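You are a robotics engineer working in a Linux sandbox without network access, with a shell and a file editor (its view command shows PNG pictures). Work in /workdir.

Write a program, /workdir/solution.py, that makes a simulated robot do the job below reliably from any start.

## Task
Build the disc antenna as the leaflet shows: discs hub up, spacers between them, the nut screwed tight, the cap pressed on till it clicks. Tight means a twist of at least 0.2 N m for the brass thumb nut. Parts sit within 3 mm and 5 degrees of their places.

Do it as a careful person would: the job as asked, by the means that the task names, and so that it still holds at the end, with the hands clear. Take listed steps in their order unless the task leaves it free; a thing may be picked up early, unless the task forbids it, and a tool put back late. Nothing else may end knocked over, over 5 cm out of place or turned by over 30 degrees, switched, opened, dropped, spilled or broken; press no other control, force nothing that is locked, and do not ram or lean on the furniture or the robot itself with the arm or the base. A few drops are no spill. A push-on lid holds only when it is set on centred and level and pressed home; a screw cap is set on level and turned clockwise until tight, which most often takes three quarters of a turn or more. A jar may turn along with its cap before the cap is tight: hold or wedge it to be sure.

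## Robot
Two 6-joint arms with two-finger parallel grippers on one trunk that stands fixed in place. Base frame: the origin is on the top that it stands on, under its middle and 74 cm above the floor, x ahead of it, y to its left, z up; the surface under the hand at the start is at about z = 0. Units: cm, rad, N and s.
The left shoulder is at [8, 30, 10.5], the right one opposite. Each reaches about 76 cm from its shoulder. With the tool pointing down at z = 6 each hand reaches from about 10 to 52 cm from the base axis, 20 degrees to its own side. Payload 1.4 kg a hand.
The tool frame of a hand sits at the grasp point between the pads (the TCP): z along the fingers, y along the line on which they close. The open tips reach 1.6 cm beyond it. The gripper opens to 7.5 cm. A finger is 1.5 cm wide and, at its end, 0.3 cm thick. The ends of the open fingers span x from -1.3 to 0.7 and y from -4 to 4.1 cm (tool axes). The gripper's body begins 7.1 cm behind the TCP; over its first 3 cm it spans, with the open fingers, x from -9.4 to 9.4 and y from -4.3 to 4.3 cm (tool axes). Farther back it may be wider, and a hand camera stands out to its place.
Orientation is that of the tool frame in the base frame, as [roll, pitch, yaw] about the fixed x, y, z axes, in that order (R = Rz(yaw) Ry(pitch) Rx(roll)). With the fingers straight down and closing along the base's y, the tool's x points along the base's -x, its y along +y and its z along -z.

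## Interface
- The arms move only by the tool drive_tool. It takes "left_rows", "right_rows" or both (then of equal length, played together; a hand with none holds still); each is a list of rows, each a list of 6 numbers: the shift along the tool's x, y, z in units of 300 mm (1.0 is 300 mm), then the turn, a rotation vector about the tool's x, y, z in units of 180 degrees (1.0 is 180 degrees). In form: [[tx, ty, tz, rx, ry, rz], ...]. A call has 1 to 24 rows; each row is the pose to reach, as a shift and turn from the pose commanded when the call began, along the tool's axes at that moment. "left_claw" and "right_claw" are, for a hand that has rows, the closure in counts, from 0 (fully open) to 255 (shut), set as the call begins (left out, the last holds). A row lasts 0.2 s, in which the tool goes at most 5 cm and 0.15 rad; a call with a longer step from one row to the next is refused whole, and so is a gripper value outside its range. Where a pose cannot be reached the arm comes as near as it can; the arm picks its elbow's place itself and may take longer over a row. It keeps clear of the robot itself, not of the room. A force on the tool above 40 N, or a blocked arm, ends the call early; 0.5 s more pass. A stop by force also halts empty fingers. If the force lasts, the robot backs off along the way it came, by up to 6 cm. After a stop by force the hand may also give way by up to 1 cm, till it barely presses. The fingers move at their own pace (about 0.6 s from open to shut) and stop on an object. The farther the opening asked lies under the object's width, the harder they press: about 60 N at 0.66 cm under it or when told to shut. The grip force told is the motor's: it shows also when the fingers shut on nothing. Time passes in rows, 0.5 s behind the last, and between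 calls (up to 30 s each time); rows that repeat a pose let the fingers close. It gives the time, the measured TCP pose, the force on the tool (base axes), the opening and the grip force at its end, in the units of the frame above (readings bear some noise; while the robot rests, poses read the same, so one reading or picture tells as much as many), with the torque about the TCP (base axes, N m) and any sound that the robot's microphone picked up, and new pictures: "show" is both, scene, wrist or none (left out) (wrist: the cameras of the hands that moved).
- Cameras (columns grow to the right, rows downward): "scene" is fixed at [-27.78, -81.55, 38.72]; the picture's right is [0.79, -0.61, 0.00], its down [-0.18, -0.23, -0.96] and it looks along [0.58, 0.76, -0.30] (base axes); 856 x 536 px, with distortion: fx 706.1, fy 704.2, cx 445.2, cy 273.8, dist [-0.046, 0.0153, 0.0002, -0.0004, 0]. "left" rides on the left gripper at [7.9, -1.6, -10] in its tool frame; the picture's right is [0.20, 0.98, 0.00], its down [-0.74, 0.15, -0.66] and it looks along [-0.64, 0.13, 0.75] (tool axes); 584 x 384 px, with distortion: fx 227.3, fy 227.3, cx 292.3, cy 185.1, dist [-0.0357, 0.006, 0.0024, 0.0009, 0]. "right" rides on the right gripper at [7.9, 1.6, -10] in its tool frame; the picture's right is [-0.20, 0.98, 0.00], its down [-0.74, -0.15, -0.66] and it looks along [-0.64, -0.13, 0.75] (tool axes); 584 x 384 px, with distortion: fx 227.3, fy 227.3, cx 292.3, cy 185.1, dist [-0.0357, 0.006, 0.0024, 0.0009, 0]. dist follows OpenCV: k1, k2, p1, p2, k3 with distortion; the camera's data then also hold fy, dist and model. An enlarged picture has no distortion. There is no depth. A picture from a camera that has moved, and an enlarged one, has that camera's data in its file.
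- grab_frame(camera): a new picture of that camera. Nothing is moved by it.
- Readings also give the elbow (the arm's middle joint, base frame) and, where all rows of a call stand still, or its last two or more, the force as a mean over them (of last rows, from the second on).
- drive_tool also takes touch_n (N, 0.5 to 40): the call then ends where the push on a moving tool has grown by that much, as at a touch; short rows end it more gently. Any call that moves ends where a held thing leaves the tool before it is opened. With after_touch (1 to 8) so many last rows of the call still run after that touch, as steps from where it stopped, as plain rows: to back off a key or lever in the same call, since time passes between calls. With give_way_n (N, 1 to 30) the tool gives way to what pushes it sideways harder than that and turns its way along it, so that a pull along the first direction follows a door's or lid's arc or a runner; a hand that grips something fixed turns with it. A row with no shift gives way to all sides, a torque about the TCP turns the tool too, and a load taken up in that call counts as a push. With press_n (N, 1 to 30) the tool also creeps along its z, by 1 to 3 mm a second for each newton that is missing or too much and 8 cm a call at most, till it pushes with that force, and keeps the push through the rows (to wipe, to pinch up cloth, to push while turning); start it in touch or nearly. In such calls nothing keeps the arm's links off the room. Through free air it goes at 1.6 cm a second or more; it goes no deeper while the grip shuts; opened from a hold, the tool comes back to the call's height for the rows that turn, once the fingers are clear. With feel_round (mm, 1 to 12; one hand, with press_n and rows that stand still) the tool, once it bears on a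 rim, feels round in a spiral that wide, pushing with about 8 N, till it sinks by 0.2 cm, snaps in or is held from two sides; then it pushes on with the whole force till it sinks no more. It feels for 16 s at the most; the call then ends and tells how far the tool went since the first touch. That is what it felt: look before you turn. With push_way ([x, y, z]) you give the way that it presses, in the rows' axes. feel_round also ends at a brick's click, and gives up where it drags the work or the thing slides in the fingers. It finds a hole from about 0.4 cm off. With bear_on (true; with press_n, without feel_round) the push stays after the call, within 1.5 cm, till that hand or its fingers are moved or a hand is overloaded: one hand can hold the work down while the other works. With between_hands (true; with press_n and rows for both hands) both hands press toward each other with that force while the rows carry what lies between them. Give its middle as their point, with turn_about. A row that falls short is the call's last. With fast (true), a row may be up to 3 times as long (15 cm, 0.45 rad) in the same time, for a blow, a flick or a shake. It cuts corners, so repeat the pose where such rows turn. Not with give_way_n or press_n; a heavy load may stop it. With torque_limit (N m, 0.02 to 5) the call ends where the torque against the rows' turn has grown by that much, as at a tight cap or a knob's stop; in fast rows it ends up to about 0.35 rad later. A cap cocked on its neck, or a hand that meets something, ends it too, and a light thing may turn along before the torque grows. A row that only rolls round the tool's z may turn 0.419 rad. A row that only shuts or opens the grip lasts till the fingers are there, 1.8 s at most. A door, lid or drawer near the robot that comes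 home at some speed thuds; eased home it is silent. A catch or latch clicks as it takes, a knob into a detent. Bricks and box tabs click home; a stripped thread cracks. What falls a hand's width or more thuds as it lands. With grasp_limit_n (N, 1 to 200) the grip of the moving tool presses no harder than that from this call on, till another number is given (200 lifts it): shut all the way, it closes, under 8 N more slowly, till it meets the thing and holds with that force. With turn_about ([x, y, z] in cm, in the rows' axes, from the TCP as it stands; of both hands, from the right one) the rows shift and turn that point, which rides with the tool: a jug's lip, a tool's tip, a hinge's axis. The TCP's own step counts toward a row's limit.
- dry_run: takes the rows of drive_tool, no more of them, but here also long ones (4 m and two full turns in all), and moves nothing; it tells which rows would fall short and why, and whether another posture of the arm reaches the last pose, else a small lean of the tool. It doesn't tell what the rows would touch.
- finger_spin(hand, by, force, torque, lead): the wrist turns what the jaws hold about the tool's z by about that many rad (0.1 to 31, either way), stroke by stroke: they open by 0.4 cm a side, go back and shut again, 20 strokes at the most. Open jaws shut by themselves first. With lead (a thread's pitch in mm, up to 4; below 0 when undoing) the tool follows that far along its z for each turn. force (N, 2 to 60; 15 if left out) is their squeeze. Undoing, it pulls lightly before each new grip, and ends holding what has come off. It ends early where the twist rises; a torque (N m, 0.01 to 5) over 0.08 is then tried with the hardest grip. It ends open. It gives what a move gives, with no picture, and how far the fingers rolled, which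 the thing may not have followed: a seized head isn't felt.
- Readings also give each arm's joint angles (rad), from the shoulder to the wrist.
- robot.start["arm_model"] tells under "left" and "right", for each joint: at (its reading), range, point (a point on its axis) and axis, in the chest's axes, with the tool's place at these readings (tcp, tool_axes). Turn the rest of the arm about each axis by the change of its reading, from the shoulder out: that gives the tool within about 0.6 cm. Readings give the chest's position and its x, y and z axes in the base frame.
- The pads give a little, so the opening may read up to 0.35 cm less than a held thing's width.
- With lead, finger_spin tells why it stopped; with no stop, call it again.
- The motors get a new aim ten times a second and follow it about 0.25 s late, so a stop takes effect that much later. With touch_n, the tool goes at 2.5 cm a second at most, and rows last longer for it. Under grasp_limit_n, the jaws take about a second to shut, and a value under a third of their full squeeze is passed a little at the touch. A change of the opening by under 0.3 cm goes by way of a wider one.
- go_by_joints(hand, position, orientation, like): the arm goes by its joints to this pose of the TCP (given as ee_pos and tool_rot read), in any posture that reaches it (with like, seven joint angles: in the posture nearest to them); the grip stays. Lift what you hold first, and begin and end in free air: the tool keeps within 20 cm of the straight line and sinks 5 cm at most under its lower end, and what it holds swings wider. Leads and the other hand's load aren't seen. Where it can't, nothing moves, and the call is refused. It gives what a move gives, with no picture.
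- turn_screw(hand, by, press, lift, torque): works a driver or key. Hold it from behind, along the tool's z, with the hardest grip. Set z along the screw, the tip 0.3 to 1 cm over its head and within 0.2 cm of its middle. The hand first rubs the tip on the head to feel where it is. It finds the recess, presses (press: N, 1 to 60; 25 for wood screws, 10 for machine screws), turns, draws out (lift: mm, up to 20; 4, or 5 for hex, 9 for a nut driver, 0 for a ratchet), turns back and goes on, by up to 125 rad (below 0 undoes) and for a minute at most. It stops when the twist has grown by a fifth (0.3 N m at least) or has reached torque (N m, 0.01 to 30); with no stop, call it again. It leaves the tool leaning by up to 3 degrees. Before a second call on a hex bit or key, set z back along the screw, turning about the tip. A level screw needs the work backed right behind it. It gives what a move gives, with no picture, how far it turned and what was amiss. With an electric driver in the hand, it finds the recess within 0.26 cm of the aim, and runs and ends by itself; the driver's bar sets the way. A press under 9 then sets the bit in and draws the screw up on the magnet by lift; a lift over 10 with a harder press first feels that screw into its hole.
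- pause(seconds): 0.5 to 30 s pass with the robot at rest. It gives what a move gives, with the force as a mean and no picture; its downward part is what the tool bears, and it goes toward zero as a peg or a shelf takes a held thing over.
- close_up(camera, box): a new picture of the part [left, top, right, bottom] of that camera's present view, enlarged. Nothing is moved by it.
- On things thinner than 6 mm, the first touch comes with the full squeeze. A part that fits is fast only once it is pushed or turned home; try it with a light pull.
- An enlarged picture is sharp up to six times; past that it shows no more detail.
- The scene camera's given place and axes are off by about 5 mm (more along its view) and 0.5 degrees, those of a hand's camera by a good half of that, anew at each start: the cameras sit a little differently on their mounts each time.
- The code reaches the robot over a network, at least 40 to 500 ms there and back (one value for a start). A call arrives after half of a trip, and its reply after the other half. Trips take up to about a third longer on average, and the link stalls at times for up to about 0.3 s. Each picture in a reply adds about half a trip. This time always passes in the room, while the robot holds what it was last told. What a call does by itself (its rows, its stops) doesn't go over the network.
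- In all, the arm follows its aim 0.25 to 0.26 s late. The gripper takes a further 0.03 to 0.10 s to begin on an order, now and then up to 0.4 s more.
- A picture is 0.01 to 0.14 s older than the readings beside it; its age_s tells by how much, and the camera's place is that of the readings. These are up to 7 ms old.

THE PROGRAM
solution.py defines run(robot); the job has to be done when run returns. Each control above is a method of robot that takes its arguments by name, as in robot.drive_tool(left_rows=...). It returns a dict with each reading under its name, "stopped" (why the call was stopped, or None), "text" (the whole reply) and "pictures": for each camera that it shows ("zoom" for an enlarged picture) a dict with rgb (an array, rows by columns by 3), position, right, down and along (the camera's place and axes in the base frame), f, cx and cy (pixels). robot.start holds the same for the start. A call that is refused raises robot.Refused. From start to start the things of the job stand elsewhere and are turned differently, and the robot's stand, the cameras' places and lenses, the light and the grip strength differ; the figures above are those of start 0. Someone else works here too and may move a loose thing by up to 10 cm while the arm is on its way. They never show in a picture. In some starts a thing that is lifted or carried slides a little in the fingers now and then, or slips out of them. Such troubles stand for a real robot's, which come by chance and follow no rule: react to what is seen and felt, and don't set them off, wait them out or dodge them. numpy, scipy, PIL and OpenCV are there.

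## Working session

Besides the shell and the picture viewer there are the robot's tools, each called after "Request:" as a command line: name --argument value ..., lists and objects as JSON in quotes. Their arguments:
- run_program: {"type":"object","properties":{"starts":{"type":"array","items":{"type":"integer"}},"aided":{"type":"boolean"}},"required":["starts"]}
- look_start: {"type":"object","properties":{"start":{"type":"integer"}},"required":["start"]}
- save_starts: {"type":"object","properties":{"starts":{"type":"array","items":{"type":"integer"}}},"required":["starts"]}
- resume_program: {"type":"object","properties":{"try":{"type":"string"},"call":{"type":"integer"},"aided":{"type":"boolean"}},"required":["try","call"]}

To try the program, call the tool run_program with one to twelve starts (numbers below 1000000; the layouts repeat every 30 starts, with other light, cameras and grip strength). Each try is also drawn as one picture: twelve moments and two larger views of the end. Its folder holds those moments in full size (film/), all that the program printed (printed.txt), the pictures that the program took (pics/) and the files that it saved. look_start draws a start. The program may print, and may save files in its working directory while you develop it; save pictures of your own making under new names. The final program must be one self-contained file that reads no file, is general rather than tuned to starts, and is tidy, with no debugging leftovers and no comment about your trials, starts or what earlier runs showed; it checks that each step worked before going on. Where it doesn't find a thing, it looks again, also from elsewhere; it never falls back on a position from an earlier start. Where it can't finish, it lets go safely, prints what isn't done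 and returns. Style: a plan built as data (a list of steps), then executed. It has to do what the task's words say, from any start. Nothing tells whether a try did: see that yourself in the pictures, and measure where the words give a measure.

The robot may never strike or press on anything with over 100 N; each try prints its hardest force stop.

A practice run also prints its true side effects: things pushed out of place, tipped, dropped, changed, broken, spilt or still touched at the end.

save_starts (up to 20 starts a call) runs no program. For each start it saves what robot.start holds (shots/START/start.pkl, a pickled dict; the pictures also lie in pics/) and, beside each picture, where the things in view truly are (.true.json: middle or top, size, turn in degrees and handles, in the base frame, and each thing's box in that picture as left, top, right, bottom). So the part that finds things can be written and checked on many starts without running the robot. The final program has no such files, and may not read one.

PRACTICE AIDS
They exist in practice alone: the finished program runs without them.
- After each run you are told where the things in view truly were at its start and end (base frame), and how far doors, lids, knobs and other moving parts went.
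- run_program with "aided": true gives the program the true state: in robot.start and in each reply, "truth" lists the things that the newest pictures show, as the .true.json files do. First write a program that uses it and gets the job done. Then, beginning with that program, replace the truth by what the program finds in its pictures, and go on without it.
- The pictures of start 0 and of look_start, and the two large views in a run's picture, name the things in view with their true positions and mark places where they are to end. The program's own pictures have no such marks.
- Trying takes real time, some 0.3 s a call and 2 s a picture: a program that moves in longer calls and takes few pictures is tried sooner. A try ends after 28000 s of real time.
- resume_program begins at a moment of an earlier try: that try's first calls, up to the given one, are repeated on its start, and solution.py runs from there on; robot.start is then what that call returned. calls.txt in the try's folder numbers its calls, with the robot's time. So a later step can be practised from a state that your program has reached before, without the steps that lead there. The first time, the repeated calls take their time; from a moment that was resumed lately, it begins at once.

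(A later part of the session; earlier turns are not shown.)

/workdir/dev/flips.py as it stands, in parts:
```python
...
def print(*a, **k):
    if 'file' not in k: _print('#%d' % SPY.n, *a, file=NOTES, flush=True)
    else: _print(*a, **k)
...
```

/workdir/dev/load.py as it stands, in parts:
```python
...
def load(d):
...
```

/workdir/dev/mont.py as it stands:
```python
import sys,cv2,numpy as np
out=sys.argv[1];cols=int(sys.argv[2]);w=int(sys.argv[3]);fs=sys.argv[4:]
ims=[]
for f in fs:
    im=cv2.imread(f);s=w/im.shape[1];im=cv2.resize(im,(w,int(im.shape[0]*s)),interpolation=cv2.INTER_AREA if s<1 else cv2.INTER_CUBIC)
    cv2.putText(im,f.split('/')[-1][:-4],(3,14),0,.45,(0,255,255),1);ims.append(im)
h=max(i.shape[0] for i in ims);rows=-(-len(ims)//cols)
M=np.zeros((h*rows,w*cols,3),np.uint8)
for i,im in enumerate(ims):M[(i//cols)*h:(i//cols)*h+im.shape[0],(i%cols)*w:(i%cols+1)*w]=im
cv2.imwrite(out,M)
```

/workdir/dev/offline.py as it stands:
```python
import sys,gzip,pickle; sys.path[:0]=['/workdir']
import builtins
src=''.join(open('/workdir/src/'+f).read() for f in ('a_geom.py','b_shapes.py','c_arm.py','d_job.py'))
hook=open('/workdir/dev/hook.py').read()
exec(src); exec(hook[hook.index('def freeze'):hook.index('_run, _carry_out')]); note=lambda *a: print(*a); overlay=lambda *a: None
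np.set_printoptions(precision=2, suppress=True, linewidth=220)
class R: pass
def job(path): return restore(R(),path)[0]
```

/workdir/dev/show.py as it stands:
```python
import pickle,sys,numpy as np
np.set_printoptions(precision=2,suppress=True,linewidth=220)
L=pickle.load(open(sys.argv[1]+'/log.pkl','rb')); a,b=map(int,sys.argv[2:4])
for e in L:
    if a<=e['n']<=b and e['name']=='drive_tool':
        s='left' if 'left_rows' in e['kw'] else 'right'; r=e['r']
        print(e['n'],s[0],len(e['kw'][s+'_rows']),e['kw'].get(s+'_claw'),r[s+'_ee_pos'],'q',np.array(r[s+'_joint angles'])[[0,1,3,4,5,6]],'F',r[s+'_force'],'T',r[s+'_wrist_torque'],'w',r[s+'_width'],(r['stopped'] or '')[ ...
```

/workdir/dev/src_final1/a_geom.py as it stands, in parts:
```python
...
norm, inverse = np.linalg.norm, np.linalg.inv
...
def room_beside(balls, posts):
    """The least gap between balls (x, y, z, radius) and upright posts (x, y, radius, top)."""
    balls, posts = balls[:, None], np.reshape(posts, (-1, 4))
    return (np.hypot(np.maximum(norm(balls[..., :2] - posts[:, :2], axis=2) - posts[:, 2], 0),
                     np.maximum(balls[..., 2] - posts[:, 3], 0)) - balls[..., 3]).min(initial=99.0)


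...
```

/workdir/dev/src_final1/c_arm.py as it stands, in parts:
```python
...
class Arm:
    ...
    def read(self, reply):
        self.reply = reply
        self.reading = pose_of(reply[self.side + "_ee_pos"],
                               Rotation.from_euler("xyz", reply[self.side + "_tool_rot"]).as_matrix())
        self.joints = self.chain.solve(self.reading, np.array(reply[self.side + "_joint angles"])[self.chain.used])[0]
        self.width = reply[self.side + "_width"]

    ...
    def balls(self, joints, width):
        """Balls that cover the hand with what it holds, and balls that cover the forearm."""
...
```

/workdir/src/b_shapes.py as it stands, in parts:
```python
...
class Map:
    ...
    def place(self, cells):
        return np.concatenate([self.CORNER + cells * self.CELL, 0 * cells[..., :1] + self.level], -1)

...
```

```bash
cd /workdir; ls runs | tail -5; for s in 201 203 206 209; do echo "== $s"; grep -E 'DROP|turn over|pinched|under|FAILED|: [a-z]|!!' runs/050_start$s/notes.txt | grep -v thud | sed 's/np.float64//g; s/1.5707963267948966/90/g' | sed -E 's/([0-9]\.[0-9]{2})[0-9]+/\1/g' | cut -c1-150; done
```

```text
049_start196
050_start201
050_start203
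050_start206
050_start209
== 201
#60 DROP small silver disc 0 [ 29.69 -16.8   14.  ]
#109 !! ["left OOR: row 1 (row 1: the arm would meet the robot's body"]
#109 put on the third small silver disc: the left arm did not get there: out of reach
#114 DROP small silver disc 0 [33.56 35.61 14.  ]
#187 DROP small silver disc 0 [32.62 22.5  14.  ]
#209 DROP small silver disc 0 [29.22  5.47 14.  ]
#237 DROP small silver disc 0 [40.87  3.41 14.  ]
#273 turn over [((3.80), 30, -90), ((0.66), 50, 90)]
#281 under [-0.29 -0.08  0.14  0.62  1.63 -0.02] [-10.2, -5.5, 7.9]
#285 pinched 0.15 285
#335 !! ["left OOR: row 24 (row 24: the arm would meet the robot's body"]
#335 put on the gold disc: the left arm did not get there: out of reach
#340 DROP gold disc 0 [41.76  5.9  14.  ]
#365 put on the gold disc: the left arm finds no free way
#371 DROP gold disc 0 [41.8  25.92 14.  ]
#378 turn over [((0.34), -60, -90), ((0.1), 20, 90)]
#386 under [-0.05  0.38  0.32  0.76 -0.8   0.55] [-7.0, 1.4, 4.4]
#390 pinched 0.11 390
#447 !! ["left OOR: row 3 (row 3: the arm would meet the robot's body"]
#447 put on the copper disc: the left arm did not get there: out of reach
#452 DROP copper disc 0 [33.29 21.91 14.  ]
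#497 !! ["left OOR: row 23 (row 23: the arm would meet the robot's body"]
#497 put on the large silver disc: the left arm did not get there: out of reach
#502 DROP large silver disc 0 [33.21 25.6  14.  ]
== 203
#62 DROP small silver disc 0 [ 40.7  -16.37  14.  ]
#69 turn over [((0.85), 20, -90), ((0.31), 50, 90)]
#77 under [-0.    0.01 -0.06  0.38  0.24  0.12] [4.5, -3.5, -2.9]
#81 pinched 0.10 81
#115 DROP small silver disc 0 [ 40.46 -24.36  14.  ]
#159 DROP small silver disc 0 [39.62 20.33 14.  ]
#184 DROP small silver disc 0 [39.8  17.74 14.  ]
#205 DROP small silver disc 0 [38.6  36.94 14.  ]
#224 turn over [((0.0), 0, -90), ((0.0), 0, 90)]
#232 under [-0.08  0.04  0.03  0.33  0.24  0.03] [-4.7, -1.8, 1.7]
#236 pinched 0.12 236
#297 DROP gold disc 0 [41.34 11.71 14.  ]
#318 DROP gold disc 0 [39.76 10.44 14.  ]
#375 put on the gold disc: no gold disc is in sight and in reach
#430 put on the gold disc: no gold disc is in sight and in reach
#498 put on the gold disc: no gold disc is in sight and in reach
#566 put on the gold disc: no gold disc is in sight and in reach
#651 put on the gold disc: no gold disc is in sight and in reach
#739 put on the gold disc: no gold disc is in sight and in reach
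#739 FAILED put on the gold disc
#758 DROP copper disc 0 [43.58 24.37 14.  ]
#808 DROP large silver disc 0 [36.1  25.23 14.  ]
== 206
#62 DROP small silver disc 0 [ 29.88 -34.39  14.  ]
#93 DROP small silver disc 0 [35.48 15.2  14.  ]
#147 DROP small silver disc 0 [29.8  13.99 14.  ]
#168 !! ["left OOR: row 5 (row 5: the arm would meet the robot's body"]
#168 put on the first small silver disc: the left arm did not get there: out of reach
#173 DROP small silver disc 0 [36.59 28.68 14.  ]
#191 turn over [((0.78), 0, -90), ((0.72), 0, 90)]
#200 under [ 0.04 -0.14  0.16 -0.1  -0.11  0.11] [-5.7, 4.1, 1.4]
#204 pinched 0.07 204
#240 DROP small silver disc 0 [36.58 11.66 14.  ]
#247 turn over [((0.50), -10, -90), ((0.65), -30, 90)]
#255 under [ 0.09 -0.11  0.1  -0.25 -0.5  -0.16] [-4.4, 2.4, 1.3]
#259 pinched 0.09 259
#308 put on the first small silver disc: no small silver disc is in sight and in reach
#348 put on the first small silver disc: no small silver disc is in sight and in reach
#398 DROP gold disc 0 [36.76 11.55 14.  ]
#411 turn over [((0.0), 0, -90), ((0.0), 0, 90)]
#419 under [ 0.14 -0.08  0.4  -0.52 -1.38 -0.24] [-4.3, 2.7, 1.3]
#423 pinched 0.10 423
#460 DROP gold disc 0 [27.27 22.87 14.  ]
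#469 turn over [((0.05), -10, -90), ((0.35), 70, 90)]
#477 under [ 0.02 -0.08  0.06 -0.1  -0.11 -0.36] [-4.8, -1.1, 0.1]
#481 pinched 0.17 481
#533 DROP copper disc 0 [30.75  7.34 14.  ]
#575 turn over [((4.13), -70, -90), ((0.4), 80, 90)]
#578 !! ['the right forearm leant on something, up to 9 N']
#579 !! ['the right forearm leant on something, up to 24 N']
#581 !! ['the right forearm leant on something, up to 31 N']
#582 !! ['the right forearm leant on something, up to 5 N']
#583 under [ 0.1  -0.37  0.03 -0.28  1.6  -1.1 ] [7.1, -4.5, 7.0]
#587 pinched 0.11 587
#648 DROP large silver disc 0 [35.53 19.03 14.  ]
#672 put on the large silver disc: the fingers are shut to 0.0 cm: the large silver disc is not between them
#673 !! ['stopped in row 1 (left hand): the held thing left the tool']
== 209
#73 !! ["right OOR: row 1 (row 1: the arm would meet the robot's body", 'stopped in row 2 (right hand): the force on the tool passed its limit at 40 N
#73 put on the third small silver disc: the right arm did not get there: stopped in row 2 (right hand): the force on the tool passed its limit at 40 N
#78 !! ["right OOR: row 6 (row 6: the arm would meet the robot's body"]
#78 put on the third small silver disc: the right arm did not get there: out of reach
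#107 !! ['the right wrist leant on something, up to 9 N']
#108 !! ['the right wrist leant on something, up to 11 N']
#108 DROP small silver disc 0 [ 30.49 -19.7   14.  ]
#129 !! ["right OOR: row 4 (row 4: the arm would meet the robot's body", 'stopped in row 5 (right hand): the force on the tool passed its limit at 40 
#129 put on the third small silver disc: the right arm did not get there: stopped in row 5 (right hand): the force on the tool passed its limit at 40 
#134 !! ['the right forearm leant on something, up to 5 N']
#134 DROP small silver disc 0 [43.33 -3.21 14.  ]
#136 !! ['the right forearm leant on something, up to 6 N']
#141 turn over [((9.79), -10, -90), ((0.34), 50, 90)]
#149 under [-0.07  0.21  0.04  0.79 -0.21  0.08] [5.3, -4.4, -2.9]
#153 pinched 0.15 153
#155 !! ['stopped in row 5 (right hand): the force on the tool passed its limit at 40 N (the readings are from after the stop)']
#155 put on the third small silver disc: the right arm did not get there: stopped in row 5 (right hand): the force on the tool passed its limit at 40 
#161 turn over [((3.37), -10, -90), ((0.11), 20, 90)]
#169 under [ 1.15  0.48  0.85  1.3  -1.82 -0.69] [-5.9, 0.6, 2.3]
#173 pinched 0.10 173
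#176 !! ['the right forearm leant on something, up to 8 N']
#177 !! ['the right forearm leant on something, up to 15 N']
#178 !! ['the right forearm leant on something, up to 11 N']
#179 !! ['the right forearm leant on something, up to 6 N']
#180 !! ['the right forearm leant on something, up to 6 N']
#181 !! ['the right forearm leant on something, up to 8 N']
#229 DROP small silver disc 0 [34.68 16.5  14.  ]
#250 DROP small silver disc 0 [38.97 11.15 14.  ]
#271 !! ["left OOR: row 5 (row 5: the arm would meet the robot's body"]
#271 put on the first small silver disc: the left arm did not get there: out of reach
#276 DROP small silver disc 0 [30.46 23.24 14.  ]
#320 DROP gold disc 0 [36.86 21.48 14.  ]
#339 turn over [((0.0), 0, -90), ((0.0), 0, 90)]
#348 under [ 0.18 -0.08  0.17 -0.23 -0.62  0.09] [-5.4, 0.2, 1.8]
#352 pinched 0.11 352
#383 DROP gold disc 0 [37.69 11.25 14.  ]
#435 !! ['the left forearm leant on something, up to 100 N', 'hardest press of base, trunk or arm so far: 100 N', "stopped in row 10 (left hand): the 
#435 put on the copper disc: the left arm did not get there: stopped in row 10 (left hand): the arm was blocked (forearm on the robot's body); the com
#436 !! ['the left forearm leant on something, up to 4 N', 'hardest press of base, trunk or arm so far: 100 N']
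#437 !! ['hardest press of base, trunk or arm so far: 100 N']
#438 !! ['hardest press of base, trunk or arm so far: 100 N']
#440 !! ['hardest press of base, trunk or arm so far: 100 N']
#441 !! ['hardest press of base, trunk or arm so far: 100 N']
#441 DROP copper disc 0 [36.51 25.01 14.  ]
#443 !! ['hardest press of base, trunk or arm so far: 100 N']
#444 !! ['hardest press of base, trunk or arm so far: 100 N']
#445 !! ['hardest press of base, trunk or arm so far: 100 N']
#446 !! ['hardest press of base, trunk or arm so far: 100 N']
#449 !! ['hardest press of base, trunk or arm so far: 100 N']
#451 !! ['hardest press of base, trunk or arm so far: 100 N']
#452 !! ['hardest press of base, trunk or arm so far: 100 N']
#454 !! ['hardest press of base, trunk or arm so far: 100 N']
#455 !! ['hardest press of base, trunk or arm so far: 100 N']
#456 !! ['hardest press of base, trunk or arm so far: 100 N']
#457 !! ['hardest press of base, trunk or arm so far: 100 N']
#458 !! ['hardest press of base, trunk or arm so far: 100 N']
#459 !! ['hardest press of base, trunk or arm so far: 100 N']
#461 !! ['hardest press of base, trunk or arm so far: 100 N']
#462 !! ['hardest press of base, trunk or arm so far: 100 N']
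#463 !! ['hardest press of base, trunk or arm so far: 100 N']
#464 !! ['hardest press of base, trunk or arm so far: 100 N']
#465 !! ['hardest press of base, trunk or arm so far: 100 N']
#466 !! ['hardest press of base, trunk or arm so far: 100 N']
#467 !! ['hardest press of base, trunk or arm so far: 100 N']
#468 !! ['hardest press of base, trunk or arm so far: 100 N']
#469 !! ['hardest press of base, trunk or arm so far: 100 N']
#471 !! ['hardest press of base, trunk or arm so far: 100 N']
#474 !! ['hardest press of base, trunk or arm so far: 100 N']
#476 !! ['hardest press of base, trunk or arm so far: 100 N']
#477 !! ['hardest press of base, trunk or arm so far: 100 N']
#479 !! ['hardest press of base, trunk or arm so far: 100 N']
#480 !! ['hardest press of base, trunk or arm so far: 100 N']
#481 !! ['hardest press of base, trunk or arm so far: 100 N']
#482 !! ['hardest press of base, trunk or arm so far: 100 N']
#483 !! ['hardest press of base, trunk or arm so far: 100 N']
#484 !! ['hardest press of base, trunk or arm so far: 100 N']
#486 !! ['hardest press of base, trunk or arm so far: 100 N']
#487 !! ["left OOR: row 1 (row 1: the arm would meet the robot's body", 'hardest press of base, trunk or arm so far: 100 N']
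#487 put on the large silver disc: the left arm did not get there: out of reach
#488 !! ['hardest press of base, trunk or arm so far: 100 N']
#489 !! ['hardest press of base, trunk or arm so far: 100 N']
#490 !! ['hardest press of base, trunk or arm so far: 100 N']
#492 !! ['hardest press of base, trunk or arm so far: 100 N']
#493 !! ['hardest press of base, trunk or arm so far: 100 N', 'stopped in row 10 (left hand): the force on the tool passed its limit at 40 N (the read
#493 put on the large silver disc: the left arm did not get there: stopped in row 10 (left hand): the force on the tool passed its limit at 40 N (the 
#494 !! ['hardest press of base, trunk or arm so far: 100 N']
#495 !! ['hardest press of base, trunk or arm so far: 100 N']
#496 !! ['hardest press of base, trunk or arm so far: 100 N']
#497 !! ['hardest press of base, trunk or arm so far: 100 N']
#498 !! ['hardest press of base, trunk or arm so far: 100 N']
#499 !! ['hardest press of base, trunk or arm so far: 100 N']
#500 !! ['hardest press of base, trunk or arm so far: 100 N']
#501 !! ['hardest press of base, trunk or arm so far: 100 N']
#502 !! ['hardest press of base, trunk or arm so far: 100 N']
#503 !! ['hardest press of base, trunk or arm so far: 100 N']
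#504 !! ['hardest press of base, trunk or arm so far: 100 N']
#505 !! ['hardest press of base, trunk or arm so far: 100 N']
#507 !! ['hardest press of base, trunk or arm so far: 100 N']
#510 !! ['hardest press of base, trunk or arm so far: 100 N']
#512 !! ['hardest press of base, trunk or arm so far: 100 N']
#513 !! ['hardest press of base, trunk or arm so far: 100 N']
#515 !! ['hardest press of base, trunk or arm so far: 100 N']
#516 !! ['hardest press of base, trunk or arm so far: 100 N']
#517 !! ['hardest press of base, trunk or arm so far: 100 N']
#518 !! ['hardest press of base, trunk or arm so far: 100 N']
#519 !! ['hardest press of base, trunk or arm so far: 100 N']
#520 !! ['hardest press of base, trunk or arm so far: 100 N']
#522 !! ['hardest press of base, trunk or arm so far: 100 N']
#523 !! ['hardest press of base, trunk or arm so far: 100 N']
#523 DROP large silver disc 0 [36.1  12.21 14.  ]
#524 !! ['hardest press of base, trunk or arm so far: 100 N']
#525 !! ['hardest press of base, trunk or arm so far: 100 N']
#526 !! ['hardest press of base, trunk or arm so far: 100 N']
#527 !! ['hardest press of base, trunk or arm so far: 100 N']
#528 !! ['hardest press of base, trunk or arm so far: 100 N']
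#530 !! ['hardest press of base, trunk or arm so far: 100 N']
#532 !! ['hardest press of base, trunk or arm so far: 100 N']
#534 !! ['hardest press of base, trunk or arm so far: 100 N']
#537 !! ['hardest press of base, trunk or arm so far: 100 N']
#539 !! ['hardest press of base, trunk or arm so far: 100 N']
#540 !! ['hardest press of base, trunk or arm so far: 100 N']
#542 !! ['hardest press of base, trunk or arm so far: 100 N']
#543 !! ['hardest press of base, trunk or arm so far: 100 N']
#544 !! ['hardest press of base, trunk or arm so far: 100 N']
#545 !! ['hardest press of base, trunk or arm so far: 100 N']
#546 !! ['hardest press of base, trunk or arm so far: 100 N']
#547 !! ['hardest press of base, trunk or arm so far: 100 N']
#549 !! ['hardest press of base, trunk or arm so far: 100 N']
#550 !! ['hardest press of base, trunk or arm so far: 100 N']
#551 !! ['hardest press of base, trunk or arm so far: 100 N']
#552 !! ['hardest press of base, trunk or arm so far: 100 N']
#553 !! ['hardest press of base, trunk or arm so far: 100 N']
#554 !! ['hardest press of base, trunk or arm so far: 100 N']
#555 !! ['hardest press of base, trunk or arm so far: 100 N']
#556 !! ['hardest press of base, trunk or arm so far: 100 N']
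```

```bash
cd /workdir && echo "leant/blocked/press in earlier runs:"; for r in 033 038 039 041 043 046; do echo -n "$r: "; cat runs/${r}_*/notes.txt | grep -c -E 'leant|blocked|hardest press'; done; grep -E 'leant|blocked' runs/0{33,38,39,41,43,46}_*/notes.txt | cut -c1-170 | head -20
echo "--- 045 files"; ls runs/045_start150; sed -n 1,3p runs/045_start150/calls.txt; grep -l -E 'leant|blocked' runs/045_*/*.txt
echo "--- 209 around 435"; awk '{n=substr($1,2)+0} n>=425&&n<=441' runs/050_start209/notes.txt | grep -v -E 'learn|^#[0-9]+ !! \[.hardest' | cut -c1-150; python dev/show.py runs/050_start209 431 441 | cut -c1-120
```

```text
leant/blocked/press in earlier runs:
033: 0
038: 0
039: 0
041: 0
043: 0
046: 0
--- 045 files
calls.txt
film
film.png
pics
printed.txt
solution.py
1 0.1 s close_up
2 0.2 s close_up
3 2.6 s drive_tool
--- 209 around 435
#426 inspect copper disc score 0.66 [ 0.06 -0.1   0.01] [-0.04 -0.03] True
#429 down [-0.02 -0.    0.02  0.    0.04 -0.04]
#430 gripped 1.38 50.20
#433 held score 0.76 [0.7  0.01 1.85] [ 0.05 -0.   -0.05] [ 0.03  0.36 -0.02] 1.38
#435 !! ['the left forearm leant on something, up to 100 N', 'hardest press of base, trunk or arm so far: 100 N', "stopped in row 10 (left hand): the 
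#435 put on the copper disc: the left arm did not get there: stopped in row 10 (left hand): the arm was blocked (forearm on the robot's body); the com
#436 !! ['the left forearm leant on something, up to 4 N', 'hardest press of base, trunk or arm so far: 100 N']
#439 held score 0.79 [0.7  0.01 1.86] [ 0.01 -0.   -0.01] [ 0.04 -0.   -0.03] 1.38
#441 DROP copper disc 0 [36.51 25.01 14.  ]
431 l 5 None [42.09, 14.86, 2.92] q [ 0.41  0.17  2.11  0.25  1.59 -0.01] F [0.6, 0.6, -4.7] T [-0.13, -0.07, -0.03] w 1
432 l 3 None [42.23, 15.14, 6.39] q [ 0.39  0.12  2.02  0.39  1.58 -0.01] F [1.1, -1.8, -4.2] T [-0.06, -0.11, 0.14] w 1
434 l 24 None [29.74, 32.95, 21.54] q [-0.61 -1.02  2.52  0.53  1.1   1.25] F [0.4, -0.2, 3.0] T [0.03, 0.15, 0.04] w 1.
435 l 10 None [26.91, 37.02, 15.86] q [-1.02 -1.5   3.05  0.25  0.85  1.8 ] F [2.2, -1.0, 1.4] T [0.1, -0.07, -0.06] w 1
436 l 24 None [20.59, 38.57, 15.73] q [-0.5  -0.25  1.91  1.45  1.62  0.04] F [-3.4, -0.5, -4.6] T [-0.01, -0.1, 0.04] w
437 l 1 None [20.59, 38.57, 15.74] q [-0.5  -0.24  1.9   1.45  1.62  0.04] F [-3.2, -1.3, -4.6] T [-0.02, -0.12, 0.03] w
438 r 3 248 [23.76, -38.31, 16.22] q [-0.5  -0.25  1.88  1.36  1.5  -0.01] F [-3.4, 1.5, -3.8] T [0.02, -0.11, 0.02] w 0
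440 l 24 None [43.56, 30.46, 13.02] q [-0.23 -0.06  2.86 -1.09  1.34  1.65] F [1.5, 0.9, 1.0] T [0.01, 0.14, 0.08] w 1.3
441 l 5 None [39.16, 27.04, 15.66] q [-0.17 -0.02  3.06 -1.5   1.29  1.94] F [4.8, 1.4, -3.2] T [0.01, 0.14, 0.06] w 1.3
```

```bash
cd /workdir && echo "--- 206 turn over of copper"; python dev/show.py runs/050_start206 576 586 | cut -c1-125; echo "--- 209 turn over"; python dev/show.py runs/050_start209 150 156 | cut -c1-135;  python dev/show.py runs/050_start209 174 182 | cut -c1-125
python - <<'E'
import pickle,numpy as np
for s in (201,206,209):
    L=pickle.load(open(f'/workdir/runs/050_start{s}/log.pkl','rb')); last=None
    for e in L:
        for x in e['r'].get('truth') or []:
            if x['name']=='antenna foot':
                c=np.array(x['centre'][:2])
                if last is None or np.linalg.norm(c-last[1])>0.4: print(s,'foot',c,'seen at',e['n'],'last seen before',last and last[0])
                last=(e['n'],c)
    for e in L:
        if (s,e['n']) in ((206,579),(209,177)): print(s,e['n'],'elbow',e['r']['right_elbow'],[l for l in e['r']['text'].split('\n') if 'leant' in l])
E
```

```text
--- 206 turn over of copper
576 r 12 160 [30.16, -4.35, 8.11] q [ 0.47  0.69  1.36  1.44  0.66 -0.46] F [-7.8, -2.3, -0.7] T [-0.07, -0.06, 0.06] w 2.82 
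578 r 3 None [31.23, -5.81, 5.09] q [ 0.42  0.76  1.38  1.41  0.67 -0.53] F [-5.4, 3.6, 7.4] T [-0.02, 0.19, -0.05] w 2.82 
579 r 2 None [31.15, -5.9, 4.66] q [ 0.42  0.77  1.38  1.4   0.67 -0.54] F [-9.0, 2.0, 16.0] T [-0.07, 0.39, -0.09] w 2.82 
581 r 2 None [31.38, -6.26, 2.37] q [ 0.41  0.82  1.4   1.36  0.67 -0.55] F [-2.7, 0.1, 9.4] T [-0.09, -0.13, 0.02] w 2.8 
582 r 2 None [30.83, -5.72, 2.46] q [ 0.42  0.81  1.43  1.33  0.65 -0.51] F [9.4, -5.1, 7.2] T [-0.04, -0.11, 0.08] w 2.8 
583 r 2 None [30.34, -5.19, 2.44] q [ 0.44  0.79  1.46  1.29  0.65 -0.48] F [7.1, -4.5, 7.0] T [-0.06, -0.16, 0.0] w 2.8 
584 r 8 None [29.35, -4.3, 3.54] q [ 0.48  0.74  1.48  1.29  0.65 -0.45] F [-1.7, -1.6, -1.6] T [-0.05, -0.06, 0.04] w 2.83 
585 r 4 255 [29.15, -4.1, 4.04] q [ 0.48  0.74  1.48  1.3   0.62 -0.44] F [-0.7, -0.1, 0.1] T [0.09, -0.04, 0.04] w 0.11 
586 r 6 None [29.7, -4.02, 11.36] q [ 0.48  0.65  1.31  1.52  0.65 -0.43] F [7.0, 1.2, -1.7] T [0.13, -0.09, 0.0] w 0.11 
--- 209 turn over
150 r 3 None [35.48, -20.1, 4.34] q [-0.17  0.21  2.3   0.32  0.56  0.3 ] F [1.7, -1.1, -4.3] T [0.06, -0.17, 0.05] w 2.87 
151 r 4 255 [35.46, -20.08, 4.4] q [-0.17  0.21  2.3   0.33  0.56  0.3 ] F [-3.8, 1.4, 0.8] T [0.08, -0.03, -0.01] w 0.15 
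152 r 5 None [35.51, -20.29, 12.38] q [-0.18  0.04  2.12  0.67  0.56  0.29] F [1.0, 0.4, -3.9] T [0.04, -0.06, -0.03] w 0.15 
154 r 24 None [35.21, -17.57, 15.37] q [ 0.67 -0.5   2.43  0.28  1.87 -0.94] F [3.2, -4.3, 7.1] T [0.48, 0.8, 0.47] w 0.15 
155 r 5 None [35.56, -17.74, 16.57] q [ 0.72 -0.58  2.59  0.01  1.99 -1.11] F [2.0, -3.1, -5.8] T [-0.1, -0.03, 0.09] w 0.15 stopped in
156 r 6 None [35.6, -17.48, 26.3] q [ 0.72 -0.6   2.24  0.34  1.97 -1.1 ] F [-3.8, -0.6, -4.6] T [0.02, -0.09, -0.07] w 0.15 
174 r 24 None [33.98, -24.27, 11.18] q [ 0.46 -0.65  2.65  0.19  1.81 -0.83] F [3.0, -0.4, 1.3] T [0.08, -0.01, 0.06] w 0.1 
175 r 6 None [33.83, -23.82, 13.41] q [ 0.6  -0.67  2.66  0.2   2.   -1.16] F [4.2, 1.4, 2.2] T [0.13, 0.03, 0.05] w 0.1 
176 r 5 None [34.55, -22.95, 7.39] q [ 0.62 -0.47  2.85 -0.21  2.01 -1.16] F [-0.4, -4.0, 4.6] T [0.09, -0.05, 0.07] w 0.1 
177 r 3 None [35.12, -22.48, 7.12] q [ 0.62 -0.42  2.88 -0.35  2.02 -1.16] F [2.2, -6.0, 4.3] T [0.38, -0.54, 0.07] w 0.1 
178 r 3 None [34.25, -23.06, 5.1] q [ 0.62 -0.39  2.92 -0.35  2.01 -1.15] F [0.4, -4.4, 3.4] T [0.21, -0.33, -0.04] w 0.1 
179 r 4 160 [34.13, -23.01, 4.86] q [ 0.62 -0.38  2.92 -0.34  2.02 -1.15] F [2.9, -6.2, -2.2] T [0.19, -0.29, 0.09] w 2.77 
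180 r 2 None [33.66, -23.22, 4.04] q [ 0.63 -0.37  2.94 -0.36  2.02 -1.14] F [3.8, -4.1, 2.6] T [0.06, -0.12, 0.08] w 2.77 
181 r 2 None [32.27, -23.45, 3.62] q [ 0.67 -0.42  2.96 -0.3   2.06 -1.11] F [3.7, 0.9, -1.1] T [0.08, -0.05, 0.12] w 2.77 
182 r 2 None [30.74, -23.38, 3.39] q [ 0.74 -0.49  2.99 -0.22  2.11 -1.06] F [4.0, 1.5, -1.7] T [0.07, -0.03, 0.12] w 2.77 
201 foot [31.1 -0.2] seen at 1 last seen before None
201 foot [28.6  4.8] seen at 237 last seen before 236
201 foot [29.2  5. ] seen at 239 last seen before 238
201 foot [31.7  6.5] seen at 240 last seen before 239
201 foot [29.3  6.1] seen at 340 last seen before 339
201 foot [31.7  6.6] seen at 342 last seen before 341
206 foot [ 22.4 -10.3] seen at 1 last seen before None
206 579 elbow [24.32, -21.71, 29.15] ['the right forearm leant on something, up to 24 N']
209 foot [ 29.2 -13.3] seen at 1 last seen before None
209 foot [ 25.8 -12.8] seen at 107 last seen before 106
209 foot [ 22.6 -12. ] seen at 108 last seen before 107
209 foot [ 25.4 -12.4] seen at 110 last seen before 109
209 foot [ 25.6 -14. ] seen at 111 last seen before 110
209 foot [ 25.1 -13.6] seen at 155 last seen before 154
209 foot [ 25.5 -14. ] seen at 156 last seen before 155
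209 177 elbow [-1.04, -35.35, 34.39] ['the right forearm leant on something, up to 15 N']
```

```bash
cd /workdir
cat > /tmp/t.py <<'E'
exec(open('/workdir/dev/offline.py').read())
import glob
def at(s,n,side):
    cps=sorted(glob.glob(f'runs/050_start{s}/cp*.gz')); J=job([c for c in cps if int(c[-7:-3])<=n][-1]); a=J.arms[side]
    L=pickle.load(open(f'runs/050_start{s}/log.pkl','rb')); r=L[n-1]['r']; a.read(r)
    hand,fore=a.balls(a.joints,a.width); _,P,_=a.chain.place(a.joints)
    T={x['name']:x for e in L[:n] for x in (e['r'].get('truth') or [])}
    rod=np.array(T['antenna foot']['centre']); w=np.vstack([hand,fore])
    print(s,n,'believed rod',a.rod[:2],'true',rod[:2],'room believed %.1f true %.1f'%(room_beside(w,[(*a.rod[:2],.4,20.7)]),room_beside(w,[(*rod[:2],.4,20.7)])))
    print('   joints 3,4,5 at',P[2],P[3],P[4]); lf=T.get('antenna leaflet'); lf and print('   leaflet',lf['centre'],lf.get('size'))
at(206,579,'right'); at(209,155,'right'); at(209,177,'right')
Q=np.array([np.array(e['r'][s+'_joint angles'])[[0,1,3,4,5,6]] for d in glob.glob('runs/04[136]_*') for e in pickle.load(open(d+'/log.pkl','rb')) if e['name']=='drive_tool' for s in ('left','right')])
print('joint envelope in 041/043/046',Q.min(0),Q.max(0))
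import json
F=[]
for d in sorted(glob.glob('shots/*')):
    for f in glob.glob(d+'/**/*scene*.true.json',recursive=True)[:1]:
        t=json.load(open(f)); t=t if isinstance(t,list) else t.get('things',t)
        l=[x for x in t if 'leaflet' in x['name']]; p=[x for x in t if 'spacer tray' in x['name']]; q=[x for x in t if 'foot' in x['name']]
        if l: F.append(l[0]['centre'][:2]+[p[0]['centre'][0] if p else np.nan]+(q[0]['centre'][:2] if q else [np.nan]*2))
print('leaflet x,y | spacer tray x | foot x,y'); print(np.array(sorted(F)).T)
E
python /tmp/t.py
```

```text
206 579 believed rod [ 22.28 -10.26] true [ 22.4 -10.3] room believed 8.5 true 8.4
   joints 3,4,5 at [ 24.57 -21.63  29.5 ] [ 46.21 -11.86  21.  ] [ 46.81 -11.59  12.64]
   leaflet [55.9, -22.5, 13.3] [42.0, 19.3, 26.5]
209 155 believed rod [ 27.85 -13.89] true [ 25.1 -13.6] room believed -1.0 true -1.8
   joints 3,4,5 at [ -3.31 -38.22  32.63] [ 15.21 -21.85  27.54] [ 21.49 -16.31  27.82]
   leaflet [60.7, -16.6, 13.3] [42.0, 19.3, 26.5]
209 177 believed rod [ 27.85 -13.89] true [ 25.5 -13.9] room believed 0.2 true -0.1
   joints 3,4,5 at [ -1.15 -35.1   34.61] [ 15.21 -23.42  19.36] [ 22.03 -18.56  18.9 ]
   leaflet [60.7, -16.6, 13.3] [42.0, 19.3, 26.5]
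joint envelope in 041/043/046 [-0.85 -0.93  0.34 -0.04  0.82 -2.02] [1.46 0.79 2.76 1.51 2.33 1.94]
leaflet x,y | spacer tray x | foot x,y
[[ 54.1  55.9]
 [ 19.  -22.4]
 [  nan   nan]
 [ 17.2  22.4]
 [  5.4 -10.3]]
```

```bash
cd /workdir && python - <<'E'
import pickle,re,numpy as np
# outcome of each turn-over: tilt of that disc when next seen
for s in (201,203,206,209):
    L=pickle.load(open(f'runs/050_start{s}/log.pkl','rb')); N=open(f'runs/050_start{s}/notes.txt').read()
    for n in map(int,re.findall(r'#(\d+) pinched',N)):
        side='left' if 'left_rows' in L[n-2]['kw'] else 'right'; p=np.array(L[n-2]['r'][side+'_ee_pos'][:2])
        out=None
        for e in L[n+8:n+30]:
            c=[(x['name'][:6],x['tilt'],x['centre']) for x in e['r'].get('truth') or [] if 'disc' in x['name'] and 'tray' not in x['name'] and np.linalg.norm(np.array(x['centre'][:2])-p)<4.5]
            if c: out=c; break
        print(s,n,out)
E
awk '{n=substr($1,2)+0} n>=318&&n<=375' runs/050_start203/notes.txt | grep -v learn | cut -c1-130 | head -12; ls runs/050_start203/*survey.jpg | awk -F/o '$2+0>318 && $2+0<376' | tr '\n' ' ' | sed 's#runs/050_start203/##g'
```

```text
201 285 [('small ', 0, [42.8, -2.4, 0.6])]
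201 390 [('gold d', 17, [45.7, 19.2, 1.4])]
203 81 [('small ', 0, [34.4, -17.7, 0.6])]
203 236 [('small ', 10, [34.5, 44.7, 1.0])]
206 204 [('small ', 0, [47.6, 1.0, 0.6])]
206 259 [('copper', 0, [36.5, 12.7, 1.0]), ('small ', 30, [42.7, 13.6, 1.6])]
206 423 None
206 481 [('gold d', 5, [34.3, 33.9, 0.8])]
206 587 [('copper', 0, [28.7, -2.1, 0.6])]
209 153 [('small ', 180, [35.8, -24.7, 0.6])]
209 173 [('small ', 0, [36.2, -24.3, 0.6])]
209 352 [('gold d', 9, [46.9, 28.6, 1.6])]
#318 DROP gold disc 0 [39.76 10.44 14.  ]
#319 !! ['heard: thud']
#322 ===== put on the gold disc real 362 cpu 56
#330 sighting 1.86 [30.56 11.96  0.4 ]
#331 askew 0.35 [-1.22  1.77  1.75] [-0.13 -0.11  0.99] upright 0.36
#331 inspect gold disc score 0.36 [-2.2   2.31  2.61] [9.19 2.34] True
#331 sighting 2.04 [34.08 45.45  0.  ]
#332 askew 0.00 [0. 0. 0.] [0. 0. 1.] upright 0.45
#332 inspect gold disc score 0.45 [ 1.97  1.69 -2.22] [0.08 1.78] True
#334 sighting 2.10 [42.84  6.66  0.  ]
#335 askew 0.00 [0. 0. 0.] [0. 0. 1.] upright 0.31
#335 inspect gold disc score 0.31 [-0.56  0.6  -0.52] [-4.21  3.11] True
o0324_survey.jpg o0326_survey.jpg o0328_survey.jpg o0330_survey.jpg o0334_survey.jpg o0338_survey.jpg o0341_survey.jpg o0343_survey.jpg o0347_survey.jpg o0350_survey.jpg o0353_survey.jpg o0355_survey.jpg o0357_survey.jpg o0359_survey.jpg o0362_survey.jpg o0365_survey.jpg o0367_survey.jpg o0369_survey.jpg o0372_survey.jpg o0374_survey.jpg 
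```

```bash
cd /workdir && awk '{n=substr($1,2)+0} n>=335&&n<=739' runs/050_start203/notes.txt | grep -A2 -E 'sighting [0-9.]+ \[ ?4[2-4]\.[0-9]+ +[5-9]\.' | grep -v -E '^--' | cut -c1-120 | head -9; python dev/mont.py /tmp/m.jpg 4 400 runs/050_start203/o0334_survey.jpg runs/050_start203/o0335_inspect.jpg runs/050_start203/o0347_survey.jpg runs/050_start203/o0350_survey.jpg; awk '{n=substr($1,2)+0} n>=270&&n<=398' runs/050_start206/notes.txt | grep -E 'sighting|put on|azimuth' | cut -c1-90 | awk 'NR<=8 || /put on|azimuth/'
```

```text
#344 sighting 2.25 [43.12  6.72  0.  ]
#345 askew 0.56 [-1.2   0.99  1.31] [-0.5   0.03  0.87] upright 0.33
#345 inspect gold disc score 0.33 [-0.61  0.45 -0.52] [-8.3 -0.8] True
#389 sighting 2.14 [42.84  6.67  0.  ]
#390 askew 0.00 [0. 0. 0.] [0. 0. 1.] upright 0.32
#390 inspect gold disc score 0.32 [-0.69  0.87 -0.16] [-3.78  1.26] True
#399 sighting 2.27 [43.13  6.72  0.  ]
#400 askew 0.57 [-1.19  1.04  1.33] [-0.5   0.03  0.87] upright 0.38
#400 inspect gold disc score 0.38 [-0.58  0.57 -0.55] [-2.71 -0.42] True
#274 sighting 1.07 [40.1 52.3  0. ]
#277 sighting 0.40 [23.09 25.31  0.4 ]
#280 sighting 1.25 [41.04 52.56  0.  ]
#283 sighting 1.09 [40.23 52.31  0.  ]
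#286 sighting 0.61 [22.96 25.19  0.4 ]
#287 sighting 1.74 [40.24 51.28  0.  ]
#294 sighting 1.19 [40.1 52.1  0. ]
#306 sighting 1.65 [ 25.47 -52.44   0.  ]
#308 put on the first small silver disc: no small silver disc is in sight and in reach
#348 put on the first small silver disc: no small silver disc is in sight and in reach
#361 azimuth 40 0.26 lean 32.00 [[-0.9, -3.8], [-0.9, -3.4], [-0.9, -3.0], [-0.9, -2.4], [
#381 ===== put on the gold disc real 429 cpu 81
#384 azimuth -40 0.20 lean 32.00 []
```

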